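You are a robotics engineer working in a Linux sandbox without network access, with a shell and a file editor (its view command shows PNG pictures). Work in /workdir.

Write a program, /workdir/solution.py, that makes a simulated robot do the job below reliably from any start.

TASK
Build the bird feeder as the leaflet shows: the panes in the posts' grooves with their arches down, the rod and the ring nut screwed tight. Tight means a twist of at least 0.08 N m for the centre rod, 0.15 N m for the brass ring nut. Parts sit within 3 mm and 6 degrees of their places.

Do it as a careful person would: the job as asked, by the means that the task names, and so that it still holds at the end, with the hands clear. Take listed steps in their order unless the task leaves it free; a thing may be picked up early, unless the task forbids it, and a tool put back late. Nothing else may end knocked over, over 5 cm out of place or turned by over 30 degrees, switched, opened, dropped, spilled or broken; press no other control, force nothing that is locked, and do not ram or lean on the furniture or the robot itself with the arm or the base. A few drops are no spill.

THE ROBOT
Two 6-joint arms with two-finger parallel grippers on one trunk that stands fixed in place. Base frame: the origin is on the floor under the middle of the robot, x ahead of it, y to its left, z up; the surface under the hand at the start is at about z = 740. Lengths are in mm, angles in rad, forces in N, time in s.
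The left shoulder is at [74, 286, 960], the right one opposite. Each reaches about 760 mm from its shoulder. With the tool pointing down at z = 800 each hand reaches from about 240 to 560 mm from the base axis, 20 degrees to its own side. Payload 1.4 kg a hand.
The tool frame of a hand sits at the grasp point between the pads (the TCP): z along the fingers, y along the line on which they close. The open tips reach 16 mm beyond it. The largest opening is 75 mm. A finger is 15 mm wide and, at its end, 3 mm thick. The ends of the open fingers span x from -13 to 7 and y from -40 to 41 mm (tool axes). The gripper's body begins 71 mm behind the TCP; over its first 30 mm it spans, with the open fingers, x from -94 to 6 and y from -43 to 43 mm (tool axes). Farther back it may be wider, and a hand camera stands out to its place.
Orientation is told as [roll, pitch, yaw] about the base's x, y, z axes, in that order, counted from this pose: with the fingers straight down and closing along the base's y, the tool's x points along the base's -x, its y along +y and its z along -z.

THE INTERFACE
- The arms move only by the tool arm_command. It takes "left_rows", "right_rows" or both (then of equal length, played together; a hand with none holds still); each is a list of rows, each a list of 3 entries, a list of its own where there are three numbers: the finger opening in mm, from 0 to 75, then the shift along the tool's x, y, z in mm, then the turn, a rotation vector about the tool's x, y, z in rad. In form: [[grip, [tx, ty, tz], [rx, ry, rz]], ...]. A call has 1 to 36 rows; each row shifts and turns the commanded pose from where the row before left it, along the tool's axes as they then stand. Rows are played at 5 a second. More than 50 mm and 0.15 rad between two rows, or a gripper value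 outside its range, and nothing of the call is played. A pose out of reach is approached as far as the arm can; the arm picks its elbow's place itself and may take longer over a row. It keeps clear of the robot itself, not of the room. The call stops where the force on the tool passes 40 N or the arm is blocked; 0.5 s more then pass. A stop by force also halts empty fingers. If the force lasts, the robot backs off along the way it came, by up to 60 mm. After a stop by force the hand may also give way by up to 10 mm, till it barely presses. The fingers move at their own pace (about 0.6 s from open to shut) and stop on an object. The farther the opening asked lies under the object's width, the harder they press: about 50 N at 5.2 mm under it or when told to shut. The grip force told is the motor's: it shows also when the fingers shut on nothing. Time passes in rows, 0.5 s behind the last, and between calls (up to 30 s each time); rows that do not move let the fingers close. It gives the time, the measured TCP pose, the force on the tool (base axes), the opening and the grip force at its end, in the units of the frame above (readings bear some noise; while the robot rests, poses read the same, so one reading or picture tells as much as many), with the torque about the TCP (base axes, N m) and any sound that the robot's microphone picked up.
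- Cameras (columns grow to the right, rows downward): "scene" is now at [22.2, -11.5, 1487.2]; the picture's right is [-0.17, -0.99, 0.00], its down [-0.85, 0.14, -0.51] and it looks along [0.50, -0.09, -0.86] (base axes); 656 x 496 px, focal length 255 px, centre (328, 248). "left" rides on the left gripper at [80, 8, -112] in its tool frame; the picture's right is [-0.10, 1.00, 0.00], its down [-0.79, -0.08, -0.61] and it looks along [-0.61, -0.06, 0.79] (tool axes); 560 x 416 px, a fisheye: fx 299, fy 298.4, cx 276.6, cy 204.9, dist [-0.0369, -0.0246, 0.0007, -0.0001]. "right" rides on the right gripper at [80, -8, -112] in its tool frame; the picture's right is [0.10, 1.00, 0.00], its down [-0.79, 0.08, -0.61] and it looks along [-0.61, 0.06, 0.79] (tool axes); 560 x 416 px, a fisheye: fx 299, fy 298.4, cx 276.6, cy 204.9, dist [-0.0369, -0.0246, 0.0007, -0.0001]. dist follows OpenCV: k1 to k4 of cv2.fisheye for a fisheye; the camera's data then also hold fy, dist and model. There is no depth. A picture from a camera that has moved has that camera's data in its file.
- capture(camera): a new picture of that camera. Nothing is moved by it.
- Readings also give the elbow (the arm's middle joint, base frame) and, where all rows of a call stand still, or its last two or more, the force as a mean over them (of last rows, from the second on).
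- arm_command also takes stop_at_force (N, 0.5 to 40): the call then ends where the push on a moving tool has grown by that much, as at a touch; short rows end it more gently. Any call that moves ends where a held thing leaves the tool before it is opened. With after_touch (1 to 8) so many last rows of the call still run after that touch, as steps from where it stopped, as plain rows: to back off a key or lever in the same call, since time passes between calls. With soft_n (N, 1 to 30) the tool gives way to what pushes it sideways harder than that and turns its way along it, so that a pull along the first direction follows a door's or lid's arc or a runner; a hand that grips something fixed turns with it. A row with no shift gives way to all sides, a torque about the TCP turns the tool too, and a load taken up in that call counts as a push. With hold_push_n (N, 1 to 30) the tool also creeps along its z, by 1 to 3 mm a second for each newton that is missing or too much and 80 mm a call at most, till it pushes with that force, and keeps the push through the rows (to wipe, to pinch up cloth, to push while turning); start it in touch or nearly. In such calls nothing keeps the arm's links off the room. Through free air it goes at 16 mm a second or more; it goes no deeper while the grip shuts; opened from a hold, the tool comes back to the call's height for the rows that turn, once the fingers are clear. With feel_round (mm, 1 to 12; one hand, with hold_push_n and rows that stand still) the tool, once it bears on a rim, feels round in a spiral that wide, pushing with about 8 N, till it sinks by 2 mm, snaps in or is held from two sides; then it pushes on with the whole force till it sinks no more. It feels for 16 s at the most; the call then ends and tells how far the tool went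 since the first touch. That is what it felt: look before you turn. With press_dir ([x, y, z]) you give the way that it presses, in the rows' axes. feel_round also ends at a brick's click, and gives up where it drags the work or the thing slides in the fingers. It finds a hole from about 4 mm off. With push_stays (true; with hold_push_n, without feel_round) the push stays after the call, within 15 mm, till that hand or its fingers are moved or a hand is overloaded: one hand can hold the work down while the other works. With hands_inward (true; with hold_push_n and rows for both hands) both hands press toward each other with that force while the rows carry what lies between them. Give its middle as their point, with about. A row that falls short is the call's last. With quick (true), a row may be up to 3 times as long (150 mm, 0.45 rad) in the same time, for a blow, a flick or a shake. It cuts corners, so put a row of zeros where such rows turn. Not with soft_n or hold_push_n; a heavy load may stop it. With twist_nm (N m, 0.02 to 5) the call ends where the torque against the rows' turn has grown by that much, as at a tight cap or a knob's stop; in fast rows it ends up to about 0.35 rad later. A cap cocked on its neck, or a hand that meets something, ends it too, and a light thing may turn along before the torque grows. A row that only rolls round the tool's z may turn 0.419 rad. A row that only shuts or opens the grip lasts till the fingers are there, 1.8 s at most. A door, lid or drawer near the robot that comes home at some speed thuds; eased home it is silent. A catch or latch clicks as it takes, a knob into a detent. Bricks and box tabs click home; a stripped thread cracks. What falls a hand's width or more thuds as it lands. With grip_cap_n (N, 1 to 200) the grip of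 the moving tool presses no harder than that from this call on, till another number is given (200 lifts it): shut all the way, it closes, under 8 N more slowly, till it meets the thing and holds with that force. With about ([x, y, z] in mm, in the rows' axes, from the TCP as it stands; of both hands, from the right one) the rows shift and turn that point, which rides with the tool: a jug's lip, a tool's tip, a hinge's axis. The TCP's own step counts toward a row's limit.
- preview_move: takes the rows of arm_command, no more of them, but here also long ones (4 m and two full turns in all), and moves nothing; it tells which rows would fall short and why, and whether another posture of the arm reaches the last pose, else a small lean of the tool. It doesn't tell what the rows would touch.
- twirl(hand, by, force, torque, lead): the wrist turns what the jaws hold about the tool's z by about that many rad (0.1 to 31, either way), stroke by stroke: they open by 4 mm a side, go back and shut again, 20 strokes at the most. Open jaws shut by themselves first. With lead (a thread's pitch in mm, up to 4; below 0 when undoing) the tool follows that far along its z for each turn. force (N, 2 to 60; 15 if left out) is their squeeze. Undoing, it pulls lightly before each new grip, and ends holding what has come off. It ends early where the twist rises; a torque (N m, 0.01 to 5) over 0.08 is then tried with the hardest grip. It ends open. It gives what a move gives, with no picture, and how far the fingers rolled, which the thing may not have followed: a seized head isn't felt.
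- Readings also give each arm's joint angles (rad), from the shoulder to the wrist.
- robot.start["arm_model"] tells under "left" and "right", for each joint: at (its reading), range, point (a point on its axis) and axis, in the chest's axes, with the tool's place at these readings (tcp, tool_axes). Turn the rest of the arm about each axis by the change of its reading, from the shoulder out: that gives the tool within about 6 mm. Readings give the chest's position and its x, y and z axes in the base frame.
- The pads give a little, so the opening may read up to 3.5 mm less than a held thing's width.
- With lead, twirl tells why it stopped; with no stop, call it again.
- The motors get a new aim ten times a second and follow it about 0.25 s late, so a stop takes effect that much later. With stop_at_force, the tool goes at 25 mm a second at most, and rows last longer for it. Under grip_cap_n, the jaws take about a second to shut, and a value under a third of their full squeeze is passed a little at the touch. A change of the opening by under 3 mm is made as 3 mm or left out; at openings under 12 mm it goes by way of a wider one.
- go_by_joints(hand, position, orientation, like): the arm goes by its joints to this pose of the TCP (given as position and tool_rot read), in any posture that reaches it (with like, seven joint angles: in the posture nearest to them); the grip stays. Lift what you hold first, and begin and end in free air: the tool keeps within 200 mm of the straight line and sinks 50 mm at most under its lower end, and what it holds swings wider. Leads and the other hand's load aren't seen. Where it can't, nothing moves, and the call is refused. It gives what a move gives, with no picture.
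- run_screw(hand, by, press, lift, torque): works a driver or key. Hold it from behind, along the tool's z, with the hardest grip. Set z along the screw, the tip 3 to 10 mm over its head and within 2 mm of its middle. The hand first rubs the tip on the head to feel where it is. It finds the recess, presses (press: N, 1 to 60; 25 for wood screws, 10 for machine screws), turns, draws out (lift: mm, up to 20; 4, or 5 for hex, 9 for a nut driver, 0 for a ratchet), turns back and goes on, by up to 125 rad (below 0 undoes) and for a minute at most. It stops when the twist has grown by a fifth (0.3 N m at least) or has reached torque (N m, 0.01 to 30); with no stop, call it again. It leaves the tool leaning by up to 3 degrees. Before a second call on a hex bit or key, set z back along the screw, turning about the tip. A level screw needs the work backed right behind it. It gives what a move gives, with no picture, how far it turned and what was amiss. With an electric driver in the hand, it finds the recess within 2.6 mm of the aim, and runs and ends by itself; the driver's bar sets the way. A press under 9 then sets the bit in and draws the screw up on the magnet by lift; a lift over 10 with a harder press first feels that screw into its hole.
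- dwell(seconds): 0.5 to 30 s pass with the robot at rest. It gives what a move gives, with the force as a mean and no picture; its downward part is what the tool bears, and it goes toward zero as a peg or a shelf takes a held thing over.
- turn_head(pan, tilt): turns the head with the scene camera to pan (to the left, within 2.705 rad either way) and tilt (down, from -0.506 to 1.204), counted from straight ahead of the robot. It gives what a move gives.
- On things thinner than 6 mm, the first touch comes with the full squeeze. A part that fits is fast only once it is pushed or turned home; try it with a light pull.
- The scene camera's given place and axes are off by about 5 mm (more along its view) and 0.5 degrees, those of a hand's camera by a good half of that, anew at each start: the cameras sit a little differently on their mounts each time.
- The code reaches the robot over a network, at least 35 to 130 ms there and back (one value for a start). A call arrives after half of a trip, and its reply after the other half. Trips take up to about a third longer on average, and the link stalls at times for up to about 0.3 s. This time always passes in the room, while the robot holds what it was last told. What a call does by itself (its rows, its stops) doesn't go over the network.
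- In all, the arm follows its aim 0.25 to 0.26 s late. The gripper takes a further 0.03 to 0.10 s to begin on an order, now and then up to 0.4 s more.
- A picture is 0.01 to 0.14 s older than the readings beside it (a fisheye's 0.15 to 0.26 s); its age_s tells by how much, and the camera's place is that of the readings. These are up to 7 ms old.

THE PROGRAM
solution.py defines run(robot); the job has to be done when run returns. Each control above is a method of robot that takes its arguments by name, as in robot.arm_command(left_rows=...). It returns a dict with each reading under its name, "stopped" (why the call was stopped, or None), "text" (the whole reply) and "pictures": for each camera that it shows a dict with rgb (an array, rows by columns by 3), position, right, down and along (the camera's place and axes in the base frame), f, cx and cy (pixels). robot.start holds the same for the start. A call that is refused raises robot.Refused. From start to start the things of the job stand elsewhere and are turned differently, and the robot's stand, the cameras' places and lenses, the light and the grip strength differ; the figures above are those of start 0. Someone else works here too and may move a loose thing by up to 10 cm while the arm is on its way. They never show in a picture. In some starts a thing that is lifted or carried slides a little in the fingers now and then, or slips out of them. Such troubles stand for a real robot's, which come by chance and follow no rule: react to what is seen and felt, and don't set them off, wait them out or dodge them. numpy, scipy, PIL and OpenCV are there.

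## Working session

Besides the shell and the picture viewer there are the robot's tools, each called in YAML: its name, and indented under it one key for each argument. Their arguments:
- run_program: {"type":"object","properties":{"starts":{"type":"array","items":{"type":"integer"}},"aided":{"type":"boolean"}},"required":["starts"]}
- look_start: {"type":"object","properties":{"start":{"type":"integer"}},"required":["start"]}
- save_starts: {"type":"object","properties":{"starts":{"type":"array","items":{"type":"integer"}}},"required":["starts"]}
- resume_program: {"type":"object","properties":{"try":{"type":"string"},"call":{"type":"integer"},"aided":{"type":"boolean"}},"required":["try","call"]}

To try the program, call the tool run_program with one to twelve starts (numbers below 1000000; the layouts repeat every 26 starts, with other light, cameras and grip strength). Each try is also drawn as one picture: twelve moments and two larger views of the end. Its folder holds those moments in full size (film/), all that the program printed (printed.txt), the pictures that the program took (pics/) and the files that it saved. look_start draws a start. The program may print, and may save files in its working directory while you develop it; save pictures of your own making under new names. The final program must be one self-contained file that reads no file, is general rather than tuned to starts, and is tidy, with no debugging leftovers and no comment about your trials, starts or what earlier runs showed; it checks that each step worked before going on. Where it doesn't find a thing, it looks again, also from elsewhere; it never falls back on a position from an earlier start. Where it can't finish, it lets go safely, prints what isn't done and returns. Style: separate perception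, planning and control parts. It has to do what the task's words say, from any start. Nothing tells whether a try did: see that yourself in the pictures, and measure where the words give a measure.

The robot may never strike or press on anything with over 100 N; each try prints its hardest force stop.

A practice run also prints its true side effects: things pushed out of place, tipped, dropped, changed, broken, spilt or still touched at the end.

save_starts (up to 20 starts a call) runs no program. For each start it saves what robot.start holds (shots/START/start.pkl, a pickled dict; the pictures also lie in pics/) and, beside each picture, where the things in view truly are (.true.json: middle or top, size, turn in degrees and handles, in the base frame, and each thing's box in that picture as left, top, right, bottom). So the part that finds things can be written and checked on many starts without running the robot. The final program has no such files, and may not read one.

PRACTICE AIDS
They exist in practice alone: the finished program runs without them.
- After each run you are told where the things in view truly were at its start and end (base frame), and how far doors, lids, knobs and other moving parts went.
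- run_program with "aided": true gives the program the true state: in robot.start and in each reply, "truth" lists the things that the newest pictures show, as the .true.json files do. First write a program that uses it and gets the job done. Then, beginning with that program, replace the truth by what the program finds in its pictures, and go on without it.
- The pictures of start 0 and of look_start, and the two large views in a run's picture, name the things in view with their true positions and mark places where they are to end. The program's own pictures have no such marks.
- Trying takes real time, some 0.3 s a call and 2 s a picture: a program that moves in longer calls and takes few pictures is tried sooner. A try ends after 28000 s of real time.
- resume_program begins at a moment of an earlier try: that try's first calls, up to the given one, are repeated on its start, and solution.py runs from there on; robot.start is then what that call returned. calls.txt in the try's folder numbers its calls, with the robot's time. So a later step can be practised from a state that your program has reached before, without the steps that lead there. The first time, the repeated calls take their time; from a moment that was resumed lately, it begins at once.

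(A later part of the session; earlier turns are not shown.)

```bash
cd /workdir; wc -l src/*; cat build.py; cat src/a_geom.py src/b_shape.py src/c_robot.py
```

```text
   143 src/a_geom.py
   156 src/b_shape.py
    54 src/c_robot.py
   310 src/c_things.py
   218 src/d_vision.py
   180 src/e_arm.py
   200 src/f_world.py
   263 src/g_find.py
   211 src/i_route.py
   267 src/j_grasp.py
    72 src/k_site.py
   115 src/m_drive.py
   192 src/n_skills.py
   252 src/o_fit.py
   154 src/p_job.py
  2787 total
import glob,sys
src=''.join(open(f).read() for f in sorted(glob.glob('/workdir/src/[a-z]_*.py')))
for f in sys.argv[1:]: src+='\n\n'+open(f).read()
compile(src,'solution.py','exec')
open('/workdir/solution.py','w').write(src)
"""Builds the bird feeder with two arms, guided by the hand cameras.

The file has five parts: geometry, the shapes of the things, perception, planning, and control with the job's steps.
Lengths are in mm, angles in rad; a pose is a 4 x 4 matrix.
"""
import collections
import contextlib
import functools
import itertools
import math
import re

import cv2
import numpy as np
from scipy.sparse.csgraph import dijkstra
from scipy.spatial import ConvexHull
from scipy.spatial.transform import Rotation

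cv2.setNumThreads(1)

# ======================================================================================================================
# Geometry
# ======================================================================================================================

X, Y, Z = np.eye(3)
PI = math.pi
TABLE = 740.0
TOOL_DOWN = np.diag([-1.0, 1.0, -1.0])


def vec(*values):
    return np.array(values, float)


def norm(v):
    return float(np.linalg.norm(v))


def unit(v):
    v = np.asarray(v, float)
    return v / (np.linalg.norm(v, axis=-1, keepdims=True) + 1e-12)


def cross(a, b):
    a, b = np.asarray(a), np.asarray(b)
    return np.stack([a[..., 1] * b[..., 2] - a[..., 2] * b[..., 1], a[..., 2] * b[..., 0] - a[..., 0] * b[..., 2],
                     a[..., 0] * b[..., 1] - a[..., 1] * b[..., 0]], -1)


def wrap(angle, period=2 * PI):
    return (angle + period / 2) % period - period / 2


def rot(v):
    """The rotation matrix of a rotation vector."""
    return cv2.Rodrigues(np.asarray(v, float))[0]


def rotvec(r):
    """The rotation vector of a rotation matrix."""
    w = vec(r[2, 1] - r[1, 2], r[0, 2] - r[2, 0], r[1, 0] - r[0, 1]) / 2
    s, c = norm(w), (r[0, 0] + r[1, 1] + r[2, 2] - 1) / 2
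    if c < -0.99:
        return cv2.Rodrigues(np.ascontiguousarray(r[:3, :3]))[0].ravel()
    return w * math.atan2(s, c) / s if s > 1e-9 else w


def pose(p=(0, 0, 0), r=None):
    t = np.eye(4)
    t[:3, 3] = p
    if r is not None:
        t[:3, :3] = r
    return t


def shift(x, y, z):
    return pose((x, y, z))


def turn(v):
    return pose(r=rot(v))


def flat(x, y, z, yaw):
    return pose((x, y, z), rot(Z * yaw))


def spun(t, pivot, yaw):
    """A pose turned round the upright through a point."""
    return pose(pivot, rot(Z * yaw)) @ pose(-np.asarray(pivot)) @ t


def yaw_of(t):
    return math.atan2(t[1, 0], t[0, 0])


def inv(t):
    return pose(-t[:3, :3].T @ t[:3, 3], t[:3, :3].T)


def inv_all(ts):
    back = np.zeros_like(ts)
    back[..., :3, :3] = np.swapaxes(ts[..., :3, :3], -1, -2)
    back[..., :3, 3:] = -back[..., :3, :3] @ ts[..., :3, 3:]
    back[..., 3, 3] = 1
    return back


def carry(t, points):
    return np.asarray(points, float) @ t[:3, :3].T + t[:3, 3]


def step(v):
    """The pose of a shift v[:3] and a rotation vector v[3:]."""
    return pose(v[:3], rot(v[3:]))


def offset(a, b):
    """The step that leads from pose a to pose b, in a's axes."""
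    d = inv(a) @ b
    return np.r_[d[:3, 3], rotvec(d)]


def adjoint(t):
    """Takes a small step at pose t, given in its axes, to the same motion as a step of the frame that t is given in."""
    a = np.zeros((6, 6))
    a[:3, :3] = a[3:, 3:] = t[:3, :3]
    a[:3, 3:] = cross(t[:3, 3], t[:3, :3].T).T
    return a


def between(a, b, share):
    """The pose so far along the straight way from pose a to pose b."""
    return a @ step(offset(a, b) * share)


def angle_between(a, b):
    return math.atan2(norm(cross(a, b)), float(np.dot(a, b)))


def rotation_onto(a, b):
    """The least rotation that takes direction a to direction b."""
    return rot(unit(cross(a, b)) * angle_between(a, b))


# ======================================================================================================================
# Shapes
# ======================================================================================================================

LIT, BRINK, SKIN, ANY = range(4)


class Shape:
    """A thing's convex solids (for hiding and for collisions) and the edges by which it is found in pictures.

    A LIT edge borders a face that is brighter than what lies beyond it; so does a BRINK, which shows only while the
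    next face is turned away. A SKIN edge is an outline with the thing's colour inside, an ANY edge one of any contrast.
    """

    def __init__(self, colour, grain=8.0):
        self.colour, self.grain = colour, grain
        self.solids, self.rounds, self._edges = [], [], []

    def solid(self, corners):
        corners = np.asarray(corners, float)
        planes = np.unique(ConvexHull(corners).equations.round(5), axis=0)
        self.solids.append((planes, corners, self.grain))

    def line(self, a, b, face, other, kind, pitch=4.0):
        """An edge from a to b between a face and another, both given by their normals."""
        a, b = np.asarray(a, float), np.asarray(b, float)
        n = max(2, round(norm(b - a) / pitch))
        margin = min(0.3, 1.5 / norm(b - a))
        for s in np.linspace(margin, 1 - margin, n):
            self._edges.append(np.r_[a + s * (b - a), unit(b - a), unit(face), unit(other), kind])

    def square(self, x, y, z, half_x, half_y, hole=False, pitch=4.0):
        """The LIT border of a level face, or of a hole in it."""
        for d, e, half, length in ((X, Y, half_x, half_y), (Y, X, half_y, half_x)):
            for s in (-1, 1):
                middle = vec(x, y, z) + s * half * d
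                self.line(middle - length * e, middle + length * e, Z, -s * d if hole else s * d, LIT, pitch)

    def mortise(self, x, y, z, half, chamfer):
        """A square hole with a chamfer in a level face."""
        for (d, e), s in itertools.product(((X, Y), (Y, X)), (-1, 1)):
            low, high = vec(x, y, z - chamfer) + s * half * d, vec(x, y, z) + s * (half + chamfer) * d
            self.line(low - half * e, low + half * e, Z - s * d, -s * d, LIT, 2.4)
            self.line(high - half * e, high + half * e, Z, Z - s * d, BRINK, 2.4)

    def bore(self, t, radius, chamfer=0.0):
        """A round hole in the face that looks along the z of pose t."""
        if chamfer:
            self.circle(t @ shift(0, 0, -chamfer), radius, (-1, 1), (-1, 0), LIT)
            self.circle(t, radius + chamfer, (0, 1), (-1, 1), BRINK)
        else:
            self.circle(t, radius, (0, 1), (-1, 0), LIT)

    def circle(self, t, radius, face, other, kind):
        """A circle round the z of pose t between two faces, their normals given outward and along z."""
        for a in np.linspace(0, 2 * PI, int(np.clip(radius * 2.2 + 0.37, 12, 48)), endpoint=False):
            axes = np.array([t[:3, :3] @ vec(math.cos(a), math.sin(a), 0), t[:3, 2]])
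            self._edges.append(np.r_[t[:3, 3] + radius * axes[0], cross(axes[1], axes[0]), unit(face @ axes),
                                     unit(other @ axes), kind])

    def box(self, low, high, kind=None, pitch=4.0):
        self.solid(list(itertools.product(*zip(low, high))))
        if kind is not None:
            self.edges_of_box(low, high, kind, pitch)

    def edges_of_box(self, low, high, kind, pitch):
        ends = np.sort(np.array([low, high], float), 0)
        for i, j, k in ((0, 1, 2), (1, 2, 0), (2, 0, 1)):
            for sj, sk in itertools.product((0, 1), (0, 1)):
                a, b = ends.copy()
                a[j] = b[j] = ends[sj, j]
                a[k] = b[k] = ends[sk, k]
                self.line(a, b, np.eye(3)[j] * (2 * sj - 1), np.eye(3)[k] * (2 * sk - 1), kind, pitch)

    def cone(self, t, z0, r0, z1, r1, kind=SKIN, ends=(True, True)):
        """A cylinder or a frustum round the z of pose t."""
        a = np.linspace(0, 2 * PI, 12, endpoint=False)
        self.solid(carry(t, np.vstack([np.c_[r * np.cos(a), r * np.sin(a), np.full(12, z)]
                                       for z, r in ((z0, r0), (z1, r1))])))
        if kind is None:
            return
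        self.rounds.append((t, z0, r0, z1, r1, kind))
        for shown, z, r, face in zip(ends, (z0, z1), (r0, r1), (-1, 1)):
            if shown:
                self.circle(t @ shift(0, 0, z), r, (0, face), (1, (r0 - r1) / (z1 - z0)), kind)

    def done(self):
        self.edges = np.array(self._edges).reshape(-1, 13)
        corners = np.vstack([solid[1] for solid in self.solids])
        self.low, self.high = corners.min(0), corners.max(0)
        self.middle = (self.low + self.high) / 2
        self.radius = float(np.linalg.norm(corners - self.middle, axis=1).max())
        most = max(len(solid[0]) for solid in self.solids)
        self.planes = np.array([np.vstack([p] + [p[:1]] * (most - len(p))) for p, _, _ in self.solids])
        self.corners = corners
        return self

    def beads(self):
        """Small balls (x, y, z, radius) spread over the surface; they stand for the shape when it is moved."""
        beads = []
        for _, corners, grain in self.solids:
            points = [corners]
            for a, b, c in corners[ConvexHull(corners).simplices]:
                n = math.ceil(2 * max(norm(b - a), norm(c - a), norm(c - b)) / grain)
                u, v = np.triu_indices(n + 1)
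                points.append(a + np.outer(u / n, b - a) + np.outer(1 - v / n, c - a))
            points = np.vstack(points)
            points = points[np.unique(np.floor(points / grain), axis=0, return_index=True)[1]]
            beads.append(np.c_[points, np.full(len(points), 0.35 * grain)])
        return np.vstack(beads)

    def outline(self, eye):
        """The edges that face an eye: their points, the directions along, outward and off the surface, and kinds."""
        e = self.edges
        sight = unit(eye - e[:, :3])
        face, other = (e[:, 6:9] * sight).sum(1), (e[:, 9:12] * sight).sum(1)
        lit = e[:, 12:] <= BRINK
        shown = np.choose(np.minimum(e[:, 12], 2).astype(int), [face > 0.2, (face > 0.2) & (other < 0), face * other < 0])
        outward = unit(np.where(lit, e[:, 9:12] - e[:, 6:9] * (e[:, 6:9] * e[:, 9:12]).sum(1, keepdims=True),
                                e[:, 6:9] + e[:, 9:12]))
        rows = [np.c_[e[:, :6], outward, np.where(lit, 2 * e[:, 6:9], 0.3 * outward), e[:, 12]][shown]]
        for t, z0, r0, z1, r1, kind in self.rounds:
            x, y, z = carry(inv(t), eye)
            cosine = (r0 + (r1 - r0) * (z - z0) / (z1 - z0)) / (math.hypot(x, y) + 1e-9)
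            if abs(cosine) > 0.97:
                continue
            length = math.hypot(z1 - z0, r1 - r0)
            margin = min(0.3, 1.5 / length)
            s = np.linspace(margin, 1 - margin, max(2, round(length / 3)))[:, None]
            for side in (-1, 1):
                a = math.atan2(y, x) + side * math.acos(cosine)
                out = vec(math.cos(a), math.sin(a), 0)
                p0, p1 = carry(t, [out * r0 + Z * z0, out * r1 + Z * z1])
                out = unit(t[:3, :3] @ (out + Z * (r0 - r1) / (z1 - z0)))
                rest = np.r_[unit(p1 - p0), out, 0.3 * out, kind]
                rows.append(np.c_[p0 + s * (p1 - p0), np.tile(rest, (len(s), 1))])
        rows = np.vstack(rows)
        return rows[:, :3], rows[:, 3:6], rows[:, 6:9], rows[:, 9:12], rows[:, 12].astype(int)

    def hides(self, eye, points, swell=0.0):
        """Which points the solids hide from an eye (all in the shape's frame)."""
        normals, offsets = self.planes[..., :3], self.planes[..., 3]
        start = (normals @ eye + offsets - swell)[..., None]
        slope = normals @ (points - eye).T
        with np.errstate(divide="ignore", invalid="ignore"):
            s = -start / slope
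        enter = np.where(slope < 0, s, -np.inf).max(1)
        leave = np.where(slope >= 0, s, np.inf).min(1)
        return ((enter < leave) & (enter < 1) & (leave > 0)).any(0)

    def distance(self, points):
        """A lower bound of each point's distance from the solids (in the shape's frame)."""
        return (self.planes[..., :3] @ points.T + self.planes[..., 3:]).max(1).min(0)


FINGERTIP = ((-4.5, 0, 16), (7, 0, 16))


def finger_shape(side):
    """A finger, with its pad in the plane y = 0."""
    s = Shape("dark")
    sections = [(16, -4.5, 2.5), (-14.5, -29, 6.7), (-51.6, -58, 22.2), (-62, -90, 22.5)]
    for grain, pair in zip((4, 8, 12), zip(sections, sections[1:])):
        s.grain = grain
        s.solid([(x, side * y, z) for z, back, thick in pair for x in (back, 7) for y in (0, thick)])
    outer = [(7, side * 1.6, 14), (7, side * 6.7, -14.5), (7, side * 22.2, -51.6)]
    inner = [(-4.5, 0, 16), (-26.4, side * 0.4, -10), (-40, side * 0.7, -30)]
    for a, b in zip(outer, outer[1:]):
        s.line(a, b, X, side * Y + 0.2 * Z, SKIN, 3)
    for a, b in zip(inner, inner[1:]):
        s.line(a, b, -side * Y, Z - X, SKIN, 3)
    return s.done()


def gripper_shape():
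    s = Shape("dark", 11)
    s.box((-94, -43, -98), (7, 43, -62))
    s.grain = 18
    s.cone(shift(-44, 0, 0), -200, 30, -98, 30, None)
    return s.done()


def camera_shape(side):
    """A hand camera's case and bracket, in the tool's frame."""
    s = Shape("dark", 10)
    case = pose((82, side * 8, -114.5), rot(Y * -0.66))
    s.solid(carry(case, list(itertools.product((-12, 12), (-12, 12), (-22, 0)))))
    s.solid([(x, y + dy, z + dz) for x, y, z in ((-16, 0, -124), (85, side * 8, -124))
             for dy in (-6, 6) for dz in (-6, 6)])
    return s.done()


def limb_shape(*rods):
    """A link of an arm, made of round rods, each given by its two ends and its radius."""
    s = Shape("dark", 26)
    for a, b, radius in rods:
        s.cone(pose(a, rotation_onto(Z, vec(*b) - a)), 0, radius, norm(vec(*b) - a), radius, None)
    return s.done()


def plate_shape():
    """The plate that the arms stand on, with their feet."""
    s = Shape("dark")
    s.box((-200, -440, 787), (172, 440, 860))
    for side in (-1, 1):
        s.cone(shift(60, side * 300, 0), 857, 50, 900, 50, None)
    return s.done()
```

```bash
cd /workdir; cat src/c_things.py src/d_vision.py
```

```text
# Each part's origin is the middle of the face that it sits on when it is built in; z is up.
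FLOOR, RIM, RECESS, BASE_STUD = 25.0, 39.0, 10.0, 10.0
POST_LENGTH, TENON, POST_AT = 100.0, 10.0, 45.0
ROD_LENGTH, ROD_STUD = 161.0, 25.0
FRAME_HEIGHT, ROOF_HEIGHT, ROOF_PLUG, WASHER_HEIGHT, PIN = 12.0, 53.5, 8.0, 9.5, 11.0
EAVE = FLOOR + POST_LENGTH + FRAME_HEIGHT
RIDGE, SHOULDER, TIP = EAVE + ROOF_HEIGHT, FLOOR + ROD_LENGTH, FLOOR + ROD_LENGTH + ROD_STUD
UPRIGHT, LYING = 0.0, PI / 2
SIDES = (-1, 1)
CORNERS = tuple(itertools.product(SIDES, SIDES))


def base_shape():
    s = Shape("wood", 14)
    s.box((-120, -90, 0), (120, 90, FLOOR))
    s.cone(pose(), FLOOR, 3, FLOOR + BASE_STUD, 3, None)
    for k in SIDES:
        s.box((-120, k * 76, FLOOR), (120, k * 90, RIM))
        s.box((k * 106, -90, FLOOR), (k * 120, 90, RIM))
        s.bore(shift(k * 82, 0, FLOOR), 18.8, 1.0)
    for k, m in CORNERS:
        s.bore(shift(k * 113, m * 35, RIM), 3.5, 1.0)
        s.bore(shift(k * 35, m * 83, RIM), 3.5, 1.0)
        s.mortise(k * POST_AT, m * POST_AT, FLOOR, 4.7, 1.0)
    s.square(0, 0, RIM, 120, 90, pitch=7.7)
    s.square(0, 0, RIM, 106, 76, True, pitch=7.7)
    return s.done()


def holder_shape(long, wide, high, holes=(), bore=0.0, chamfer=0.0):
    """A wooden holder that is screwed to the table."""
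    s = Shape("wood")
    s.box((-long, -wide, 0), (long, wide, high))
    s.square(0, 0, high, long, wide, pitch=5.1)
    for x, y in holes:
        s.bore(shift(x, y, high), bore, chamfer)
    return s.done()


def rod_shape(radius=6.85, length=ROD_LENGTH):
    s = Shape("steel", 5)
    s.cone(pose(), 0, radius, length, radius, ANY, (False, True))
    s.cone(pose(), length, 2.8, length + ROD_STUD, 2.8, ANY, (False, True))
    return s.done()


def cone_shape():
    s = Shape("yellow")
    s.cone(pose(), 0, 31.3, 24, 13, ends=(True, False))
    s.cone(pose(), 24, 13, 37.7, 13, ends=(False, True))
    s.bore(shift(0, 0, 37.7), 7.6)
    return s.done()


def cup_shape(radius=17.4, high=33.6, inner=15.3):
    s = Shape("blue")
    s.cone(pose(), 0, radius, high, radius)
    s.bore(shift(0, 0, high), inner)
    return s.done()


def post_shape(half=7.85):
    """A post; its grooves face along +x and +y."""
    s = Shape("red", 5)
    s.box((-half, -half, 0), (half, half, POST_LENGTH), SKIN, 3.1)
    s.box((-3.9, -3.9, 0.7 - TENON), (3.9, 3.9, 0), SKIN, 2.3)
    s.box((-3.9, -3.9, POST_LENGTH), (3.9, 3.9, POST_LENGTH + TENON - 0.7), SKIN, 2.3)
    for (d, e), k in itertools.product(((X, Y), (Y, X)), SIDES):
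        foot = half * d + 2.2 * k * e
        s.line(foot + 2 * Z, foot + (POST_LENGTH - 14) * Z, d, -k * e, LIT, 5.3)
    return s.done()


def pane_shape():
    s = Shape("glass", 6)
    s.box((-40, -1.5, 0), (40, 1.5, 98), SKIN, 3.1)
    return s.done()


def frame_shape():
    s = Shape("wood")
    for k in SIDES:
        s.box((-58, k * 30, 0), (58, k * 58, FRAME_HEIGHT))
        s.box((k * 30, -58, 0), (k * 58, 58, FRAME_HEIGHT))
    s.edges_of_box((-58, -58, 0), (58, 58, FRAME_HEIGHT), SKIN, 8.3)
    s.square(0, 0, FRAME_HEIGHT, 58, 58, pitch=6.1)
    s.square(0, 0, FRAME_HEIGHT, 30, 30, True, 5.1)
    for k, m in CORNERS:
        s.mortise(k * POST_AT, m * POST_AT, FRAME_HEIGHT, 4.7, 0.9)
    return s.done()


def perch_shape(half=49.0, radius=6.0, high=20.0, leg=5.15):
    s = Shape("green", 5)
    s.cone(pose(Z * high, rot(Y * PI / 2)), -half, radius, half, radius)
    for k in SIDES:
        s.cone(shift(k * 35, 0, 0), 0, leg, high - radius, leg, ends=(True, False))
        s.cone(shift(k * 35, 0, 0), -PIN, 3, 0, 3, None)
    return s.done()


def roof_shape():
    s = Shape("green", 12)
    rings = [[(k * r, m * r, z) for k, m in ((1, 1), (-1, 1), (-1, -1), (1, -1))]
             for r, z in ((80, 0), (80, 3.5), (12, 38.7))]
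    s.solid(np.vstack(rings))
    s.box((-29, -29, -ROOF_PLUG), (29, 29, 0))
    slopes = [rot(Z * i * PI / 2) @ vec(35.2, 0, 68) for i in range(5)]
    for i in range(4):
        s.line(rings[0][i - 1], rings[0][i], -Z, slopes[i] * (1, 1, 0), SKIN, 5.1)
        s.line(rings[1][i - 1], rings[1][i], slopes[i], slopes[i] * (1, 1, 0), SKIN, 5.1)
        s.line(rings[1][i], rings[2][i], slopes[i], slopes[i + 1], SKIN, 5.1)
    s.grain = 5
    s.cone(pose(), 38.7, 13.75, ROOF_HEIGHT, 13.75, ANY, (False, True))
    s.bore(shift(0, 0, ROOF_HEIGHT), 7.8)
    return s.done()


def washer_shape(radius=16.8, high=WASHER_HEIGHT):
    s = Shape("copper", 5)
    s.cone(pose(), 0, radius, high, radius)
    s.bore(shift(0, 0, high), 3.5)
    return s.done()


def nut_shape(radius=12.4, high=17.6, middle=31.0, ring=11.0, wire=2.2):
    """The ring nut; its ring lies in the plane y = 0."""
    s = Shape("brass", 5)
    s.cone(pose(), 0, radius, high, radius)
    s.bore(turn(X * PI), 3.2)
    centres = [vec(ring * math.sin(a), 0, middle + ring * math.cos(a)) for a in np.arange(13) * PI / 6]
    for a, b in zip(centres, centres[1:]):
        s.cone(pose(a, rotation_onto(Z, b - a)), 0, wire, norm(b - a), wire, ends=(False, False))
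    return s.done()


def joined_shape(shape, poses):
    """The solids of several like things as one shape."""
    s = Shape(shape.colour)
    for t, (_, corners, _) in itertools.product(poses, shape.solids):
        s.solid(carry(t, corners))
    return s.done()


def zone_shape(low, high):
    s = Shape("dark")
    s.box(low, high)
    return s.done()


def spins(count):
    return np.array([turn(Z * a) for a in np.linspace(0, 2 * PI, count, endpoint=False)])


def from_above(height):
    return pose(Z * height, TOOL_DOWN) @ shift(2, 0, 0)


# How a thing is turned: with which grasp and squeeze, and to which twist (N m).
Thread = collections.namedtuple("Thread", "grasp width squeeze twist")


class Kind:
    """What is known of a sort of thing beforehand: its shape, how it may lie, and how it may be gripped.

    folds tells in how many steps round its z it looks the same (0: in any). A rest is a pose in which it stays on the
    table, and the turn after which that looks the same; the first is the usual one.
    """

    def __init__(self, name, shape, folds, squeeze=200.0, rests=(UPRIGHT,)):
        self.name, self.shape, self.folds, self.squeeze = name, shape, folds, squeeze
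        self.spins = self.seat_spins = spins(folds or 24)
        self.rests = [(self.resting(turn(X * tip)), 2 * PI if tip else folds and 2 * PI / folds) for tip in rests]
        self.grasps, self.widths, self.costs = np.zeros((0, 4, 4)), np.zeros(0), np.zeros(0)
        self.thread = None

    def fits(self, catches, play, span=0.0, mate=None, entry=0.0, fall=0.0):
        """How it goes in: straight down from the height entry, onto things of the kind mate, till the height fall.

        It may catch at the heights in catches, unless its points at span from its axis are within play (x, y).
        It is lined up at the height hover, where it is still free to move.
        """
        self.catches, self.play, self.span, self.mate = catches, vec(*play), span, mate
        self.entry, self.fall = max(entry, *catches), fall
        self.hover = self.entry if mate is not None and mate.thread else catches[0]

    def screws(self, lead_in, thread):
        """Its thread takes hold once it has gone on by lead_in."""
        self.thread, self.seat_spins = thread, spins(24)
        self.fall = self.entry - lead_in

    def resting(self, t):
        return shift(0, 0, -carry(t, self.shape.corners)[:, 2].min()) @ t

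    def pinch(self, point, closing, way, width, depth, tilts, cost=0.0):
        """Adds grasps: the pads close on a point that lies so deep beyond the TCP.

        The way in is tilted round the closing line, and the fingertips never reach farther than without a tilt.
        """
        way = np.asarray(way, float)
        for tilt in tilts:
            along = rot(np.multiply(closing, tilt)) @ way
            tool = pose(point, np.c_[cross(closing, along), closing, along]) @ shift(3 - 0.4 * depth, 0, -depth)
            excess = ((carry(tool, FINGERTIP) - point) @ way).max() - (FINGERTIP[0][2] - depth)
            self.grasps = np.concatenate([self.grasps, [pose(-max(excess, 0) * way) @ tool]])
            self.widths, self.costs = np.r_[self.widths, width], np.r_[self.costs, cost + 0.3 * min(abs(tilt), 1)]


def fan(most, pitch=0.2):
    return np.arange(-most, most + 1e-6, pitch)


BASE = Kind("base", base_shape(), 2)
for along, sign in itertools.product((-55, 0, 55), SIDES):
    BASE.pinch((along, 83, 34), sign * Y, -Z, 14, 10, fan(0.9, 0.3), abs(along) / 150)
    BASE.pinch((113, 0.6 * along, 34), sign * X, -Z, 14, 10, fan(0.9, 0.3), 0.2 + abs(along) / 150)

ROD = Kind("rod", rod_shape(), 0, rests=[LYING])
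ROD.fits([BASE_STUD], (0.6, 0.6))
ROD.screws(5.0, Thread(from_above(148), 14, 30.0, 0.08))
for height, extra in ((146, 0), (115, 0.1), (80, 0.2), (40, 0.6)):
    ROD.pinch((0, 0, height), X, -Z, 14, 2 if height > 100 else 12, fan(1.6), extra)
ROD.costs += 1.5 * np.arccos(-ROD.grasps[:, 2, 2])

CONE = Kind("cone", cone_shape(), 0, rests=[UPRIGHT, 2.03])
CONE.fits([ROD_LENGTH], (1.0, 1.0), mate=ROD, entry=ROD_LENGTH + ROD_STUD, fall=15.0)
CONE.pinch((0, 0, 31), X, -Z, 26, 10, fan(1.5, 0.15))
CONE.pinch((0, 0, 33), X, -Z, 26, 12.5, fan(1.2, 0.15), 0.8)

CUP = Kind("cup", cup_shape(), 0, squeeze=20.0, rests=[UPRIGHT, LYING])
CUP.fits([RECESS], (0.8, 0.8))
CUP.pinch((0, 0, 25), X, -Z, 36, 8, fan(1.6))
CUP.pinch((0, 0, 29), X, -Z, 36, 12.5, fan(1.2, 0.15), 0.8)

POST = Kind("post", post_shape(), 1, rests=[LYING])
POST.fits([TENON], (0.8, 0.8), 6)
for closing, (height, extra) in itertools.product((X, Y, -X, -Y), ((84, 0), (50, 0.3))):
    POST.pinch((0, 0, height), closing, -Z, 16, 2 if height > 60 else 9, fan(1.6), extra)

PANE = Kind("pane", pane_shape(), 2, rests=[LYING])
PANE.fits([POST_LENGTH], (0.9, 0.5), 39, POST, POST_LENGTH + TENON, 1.0)
for across in range(-24, 25, 4):
    PANE.pinch((across, 0, 89), Y, -Z, 3, 11, fan(1.05, 0.15), abs(across) / 100)
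for across, height in itertools.product((-28, 28), (25, 55)):
    PANE.pinch((across, 0, height), Y, -np.sign(across) * X, 3, 6, fan(0.6, 0.3), 0.4)

FRAME = Kind("frame", frame_shape(), 4)
FRAME.fits([TENON], (0.9, 0.9), 45, POST, TIP - FLOOR - POST_LENGTH)
for along, sign in itertools.product((-15, 0, 15), SIDES):
    FRAME.pinch((44, along, 7.5), sign * X, -Z, 28, 12, fan(0.9, 0.15), abs(along) / 150)

PERCH = Kind("perch", perch_shape(), 2, rests=[LYING - 0.04])
PERCH.fits([PIN], (0.6, 0.7), 35)
for along, angle in itertools.product((-17, 0, 17), np.radians((-45, -30, -18, 0, 18, 30, 45))):
    PERCH.pinch((along, 0, 20), rot(X * angle) @ Y, rot(X * angle) @ -Z, 12, 10, fan(0.8), abs(along) / 100)
for side, roll in itertools.product(SIDES, (-0.15, 0, 0.15)):
    for along in (-45, -17, 0, 17, 45):
        PERCH.pinch((along, 0, 20), rot(X * roll) @ Z * side, rot(X * roll) @ -Y * side, 12, 13.5 + 8 * abs(roll),
                    fan(0.96, 0.16), abs(along) / 100 + 2 * abs(roll))
    for along, (height, width) in itertools.product((-35, 35), ((4, 10.3), (-7, 6))):
        for closing in (X, -X):
            PERCH.pinch((along, 0, height), rot(Z * roll) @ closing, rot(Z * roll) @ -Y * side, width, 13.5 + 8 * abs(roll),
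                        fan(0.96, 0.16), 0.6 + 2 * abs(roll) + (height < 0))

ROOF = Kind("roof", roof_shape(), 4)
ROOF.fits([SHOULDER + ROOF_PLUG - EAVE, ROOF_PLUG], (1.0, 1.0), 30, ROD, TIP + ROOF_PLUG - EAVE)
for angle in np.radians((0, 22.5, 45, 67.5)):
    ROOF.pinch((0, 0, 47), rot(Z * angle) @ X, -Z, 28, 11, fan(0.8))

WASHER = Kind("washer", washer_shape(), 0)
WASHER.fits([TIP - RIDGE], (0.5, 0.5), mate=ROD)
WASHER.pinch((0, 0, 6.5), X, -Z, 34, 12.5, fan(0.8, 0.1))

NUT = Kind("nut", nut_shape(), 2, rests=[LYING, UPRIGHT])
NUT.fits([TIP - RIDGE - WASHER_HEIGHT], (0.5, 0.5), mate=ROD)
NUT.screws(5.0, Thread(from_above(22.5), 25, 200.0, 0.15))
NUT.pinch((0, 0, 9), Y, -Z, 25, 10, fan(2.4))
NUT.pinch((0, 0, 33), Y, -Z, 4.4, 4, fan(1.6))
for roll in (-0.35, 0, 0.35):
    NUT.pinch((0, 0, 9), rot(Z * roll) @ X, -Z, 25, 10, fan(2.4), abs(roll))
    NUT.pinch((0, 0, 9), rot(Z * roll) @ X, rot(Z * roll) @ Y, 25, 12.5, fan(1.0), 0.5 + abs(roll))
for side in SIDES:
    NUT.pinch((0, 0, 22), side * Z, Y, 44, 13, fan(1.0), 1.5)

PERCH_BLOCK = Kind("perch block", holder_shape(85, 55, 17, itertools.product(43 * (np.arange(4) - 1.5), (-35, 35)),
                                               3.9, 0.6), 2)
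POST_RACK = Kind("post rack", holder_shape(85.5, 17, 16), 2)
PANE_RACK = Kind("pane rack", holder_shape(75, 48, 28), 2)
ROD_BLOCK = Kind("rod block", holder_shape(22, 22, 43, [(0, 0)], 8.6), 4)

# What each holder holds, how deep, and where.
STOCK = {POST_RACK: (POST, TENON, [flat(46 * i - 69, 0, 16, PI / 2) for i in range(4)]),
         PANE_RACK: (PANE, 24.0, [flat(40 * i - 60, 0, 4, PI / 2) for i in range(4)]),
         ROD_BLOCK: (ROD, 39.0, [shift(0, 0, 4)])}
PERCH_SLOTS = [flat(43 * (i - 1.5), 0, 17, PI / 2) for i in range(4)]

# The parts' places on the base, in the leaflet's order.
QUARTERS = [turn(Z * i * PI / 2) for i in range(4)]
SEATS = {ROD: [shift(0, 0, FLOOR)],
         CONE: [shift(0, 0, FLOOR)],
         CUP: [shift(k * 82, 0, FLOOR - RECESS) for k in SIDES],
         POST: [quarter @ shift(-POST_AT, -POST_AT, FLOOR) for quarter in QUARTERS],
         PANE: [quarter @ shift(0, POST_AT, FLOOR) for quarter in QUARTERS],
         FRAME: [shift(0, 0, FLOOR + POST_LENGTH)],
         PERCH: [quarter @ shift(0, 113 if i % 2 else 83, RIM) for i, quarter in enumerate(QUARTERS)],
         ROOF: [shift(0, 0, EAVE)],
         WASHER: [shift(0, 0, RIDGE)],
         NUT: [shift(0, 0, RIDGE + WASHER_HEIGHT)]}


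# ======================================================================================================================
# Perception: pictures, edges and the fitting of poses
# ======================================================================================================================

class Node:
    """A pose that hangs on a parent's; with a shape it is a thing that can be seen and hit."""

    def __init__(self, t, parent=None, shape=None, name=""):
        self.t, self.parent, self.shape, self.name = t, parent, shape, name

    def world(self):
        return self.t if self.parent is None else self.parent.world() @ self.t

    def hangs_on(self, other):
        return self is other or (self.parent is not None and self.parent.hangs_on(other))


def relative(node, reference):
    """A node's pose in the frame of another, or of the room."""
    return node.world() if reference is None else inv(reference.world()) @ node.world()


def camera_pose(picture):
    u, _, vt = np.linalg.svd(np.stack([picture["right"], picture["down"], picture["along"]], 1))
    return pose(picture["position"], u @ vt)


class View:
    """One picture and the camera's node (x right, y down, z along)."""

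    def __init__(self, picture, node):
        self.node = node
        self.rgb = picture["rgb"].astype(np.float32)
        self.focal = vec(picture["f"], picture.get("fy", picture["f"]))
        self.centre = vec(picture["cx"], picture["cy"])
        self.dist = np.array(picture["dist"], float) if picture.get("model") == "fisheye" else None
        self.size = np.array(self.rgb.shape[1::-1])

    def _stretch(self, angle):
        a2, k = angle * angle, self.dist
        return 1 + a2 * (k[0] + a2 * (k[1] + a2 * (k[2] + a2 * k[3])))

    def pixels(self, c):
        """Where points, given in the camera's axes, show."""
        if self.dist is None:
            return c[..., :2] / np.maximum(c[..., 2:], 1e-3) * self.focal + self.centre
        r = np.hypot(c[..., :1], c[..., 1:2]) + 1e-9
        angle = np.minimum(np.arctan2(r, c[..., 2:]), 1.4)
        return c[..., :2] * (angle * self._stretch(angle) / r) * self.focal + self.centre

    def project(self, points):
        return self.pixels(carry(inv(self.node.world()), points))

    def rays(self, pixels):
        xy = (np.asarray(pixels, float) - self.centre) / self.focal
        depth = np.ones_like(xy[..., :1])
        if self.dist is not None:
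            r = np.linalg.norm(xy, axis=-1, keepdims=True) + 1e-9
            angle = r
            for _ in range(10):
                angle = r / self._stretch(angle)
            xy, depth = xy * np.sin(angle) / r, np.cos(angle)
        return unit(np.concatenate([xy, depth], -1)) @ self.node.world()[:3, :3].T

    def eye(self):
        return self.node.world()[:3, 3]

    def on_level(self, pixels, z):
        rays, eye = self.rays(pixels), self.eye()
        return eye + rays * (z - eye[2]) / np.minimum(rays[..., 2:], -1e-3)

    def inside(self, pixels, margin=4):
        within = ((pixels > margin) & (pixels < self.size - 1 - margin)).all(-1)
        if self.dist is not None:
            within &= np.linalg.norm((pixels - self.centre) / self.focal, axis=-1) < 0.9
        return within

    def sample(self, pixels):
        return cv2.remap(self.rgb, pixels.astype(np.float32), None, cv2.INTER_LINEAR, borderMode=cv2.BORDER_REPLICATE)


def likeness(rgb, colour):
    """A value that is higher on a thing of this colour than on what may lie behind it."""
    r, g, b = np.moveaxis(np.log(rgb + 12.0), -1, 0)
    if colour in ("wood", "copper"):
        return r - b
    if colour == "red":
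        return 2 * (r - g)
    if colour == "green":
        return 2 * g - r - b - np.abs(r - b) * 0.5
    if colour == "glass":
        return 2 * (g - r) - 2 * np.maximum(b - g, 0)
    if colour in ("yellow", "brass"):
        return (r + g) / 2 - b
    if colour == "blue":
        return b - r
    return -(r + g + b) / 3


class Trace:
    """The visible edge points of one thing in one view, and the edges that the picture has near them."""

    def __init__(self, view, thing, others):
        self.view, self.thing = view, thing
        t, eye = thing.world(), view.eye()
        points, along, outward, off, kind = thing.shape.outline(carry(inv(t), eye))
        world = carry(t, points)
        pixels = view.project(world)
        tangent = view.project(world + along @ t[:3, :3].T) - pixels
        out = view.project(world + outward @ t[:3, :3].T) - pixels
        normal = unit(tangent[:, ::-1] * (1, -1))
        normal *= np.where((normal * out).sum(1) < 0, -1, 1)[:, None]
        scale = view.focal[0] / np.linalg.norm(world - eye, axis=1)
        keep = view.inside(pixels) & (np.linalg.norm(tangent, axis=1) > 0.25 * scale)
        lifted = world + unit(eye - world) * 1.2 + off @ t[:3, :3].T
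        for other in others:
            back = inv(other.world())
            if keep.any() and in_front(other.shape, carry(back, eye), carry(back, lifted[keep])):
                swell = 0.0 if other is thing else 1.0
                keep[keep] = ~other.shape.hides(carry(back, eye), carry(back, lifted[keep]), swell)
        self.points, self.kind, self.normal, self.pixels = points[keep], kind[keep], normal[keep], pixels[keep]
        self.found, self.strength = self.pixels.copy(), np.zeros(len(self.points))

    def responses(self, reach):
        """How much each place on each point's normal, in half pixels, looks like that point's edge."""
        s = np.arange(-2 * reach - 6, 2 * reach + 7) / 2
        rgb = self.view.sample(self.pixels[:, None] + s[None, :, None] * self.normal[:, None])
        change = rgb[:, 4:-8] - rgb[:, 8:-4]
        contrast = np.sqrt((change ** 2).mean(2))
        like = likeness(rgb, self.thing.shape.colour)
        agrees = np.clip((like[:, 2:-10] - like[:, 10:-2]) / 0.2, 0, 1)
        lit = change[..., 0] if self.thing.shape.colour == "wood" else change.mean(2)
        kind = self.kind[:, None]
        slope = np.where(kind <= BRINK, np.maximum(lit, 0), contrast)
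        return s[6:-6], slope, slope / (slope + 15) * np.where(kind == SKIN, agrees, 1)

    def search(self, reach):
        if not len(self.points):
            return
        s, slope, score = self.responses(reach)
        peak = (slope[:, 1:-1] >= slope[:, :-2]) & (slope[:, 1:-1] > slope[:, 2:]) & (slope[:, 1:-1] > 5)
        score = score[:, 1:-1] * peak
        best = (score * np.exp(-0.7 * (s[1:-1] / reach) ** 2)).argmax(1)
        rows = np.arange(len(best))
        a, b, c = (slope[rows, best + k] for k in range(3))
        at = s[best + 1] + np.clip(0.25 * (a - c) / np.minimum(a - 2 * b + c, -1e-6), -0.25, 0.25)
        self.found = self.pixels + at[:, None] * self.normal
        self.strength = np.where(score[rows, best] > 0.2, score[rows, best], 0)

    def misfit(self):
        now = self.view.project(carry(self.thing.world(), self.points))
        return ((self.found - now) * self.normal).sum(1)

    def share(self, tolerance=1.0):
        """The share of the visible edge points that have an edge at their place; a few points count for less."""
        return float(((np.abs(self.misfit()) < tolerance) & (self.strength > 0)).sum()) / (len(self.points) + 6)

    def gradient(self):
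        """The world points and how their misfit falls as they move."""
        world = carry(self.thing.world(), self.points)
        moved = self.view.project(world[:, None] + np.vstack([np.zeros(3), 0.1 * np.eye(3)]))
        return world, ((moved[:, 1:] - moved[:, :1]) * self.normal[:, None]).sum(2) / 0.1


def in_front(shape, eye, points):
    """Whether a shape's bounding ball meets any line of sight."""
    sight = points - eye
    s = np.clip(sight @ (shape.middle - eye) / (sight ** 2).sum(1), 0, 1)
    return bool((np.linalg.norm(eye + s[:, None] * sight - shape.middle, axis=1) < shape.radius + 2).any())


class Belief:
    """What is known of a thing's pose beforehand: its present value, and the covariance in its own axes."""

    def __init__(self, thing, covariance):
        self.mean, self.covariance, self.weight = thing.t.copy(), covariance, np.linalg.inv(covariance)


def adjust(trace, belief, tolerance, rounds):
    """Moves a thing till its edge points lie on the edges found."""
    thing = trace.thing
    for _ in range(rounds if len(trace.points) else 0):
        misfit, (world, gradient), t = trace.misfit(), trace.gradient(), thing.world()
        weight = trace.strength * np.maximum(1 - (misfit / tolerance) ** 2, 0) ** 2 / max(0.3 * tolerance, 0.5) ** 2
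        jacobian = np.c_[gradient @ t[:3, :3], cross(world - t[:3, 3], gradient) @ t[:3, :3]]
        belief.covariance = np.linalg.inv(jacobian.T @ (jacobian * weight[:, None]) + belief.weight)
        pull = jacobian.T @ (weight * misfit) - belief.weight @ offset(belief.mean, thing.t)
        thing.t = thing.t @ step(belief.covariance @ pull)


def fit(view, thing, belief, others, reaches):
    """Fits a thing to a view, searching ever nearer; gives the last trace."""
    for reach in reaches:
        trace = Trace(view, thing, others)
        trace.search(reach)
        adjust(trace, belief, 1.2 * reach, 2)
        adjust(trace, belief, max(0.6 * reach, 1.3), 2)
    return trace


def slide_into_place(view, thing, belief, others, reach, turns):
    """A first, coarse fit: the thing is moved by the slide and turn in the picture that lay it best on edges."""
    trace = Trace(view, thing, others)
    if len(trace.points) < 8:
        return
    swing = (trace.pixels - trace.pixels.mean(0))[:, ::-1] * (-1, 1)
    lever = (swing * trace.normal).sum(1)
    wide = int(1.42 * reach + np.abs(lever).max() * max(turns) + 2)
    score = cv2.blur(cv2.dilate(trace.responses(wide)[2].astype(np.float32), np.ones((1, 3), np.uint8)), (5, 1))
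    slides = np.array(list(itertools.product(np.arange(-reach, reach + 0.1, max(1.0, reach / 14)), repeat=2)))
    rows = np.arange(0, len(lever), len(lever) // 300 + 1)
    totals = [score[rows, np.rint(2 * (slides @ trace.normal[rows].T + angle * lever[rows] + wide)).astype(int)].mean(1)
              for angle in turns] * (1 - 0.1 * (slides ** 2).sum(1) / reach ** 2)
    i, j = np.unravel_index(totals.argmax(), totals.shape)
    trace.found, trace.strength[:] = trace.pixels + slides[j] + turns[i] * swing, 100.0
    adjust(trace, belief, 4.0 * reach + 20, 3)
```

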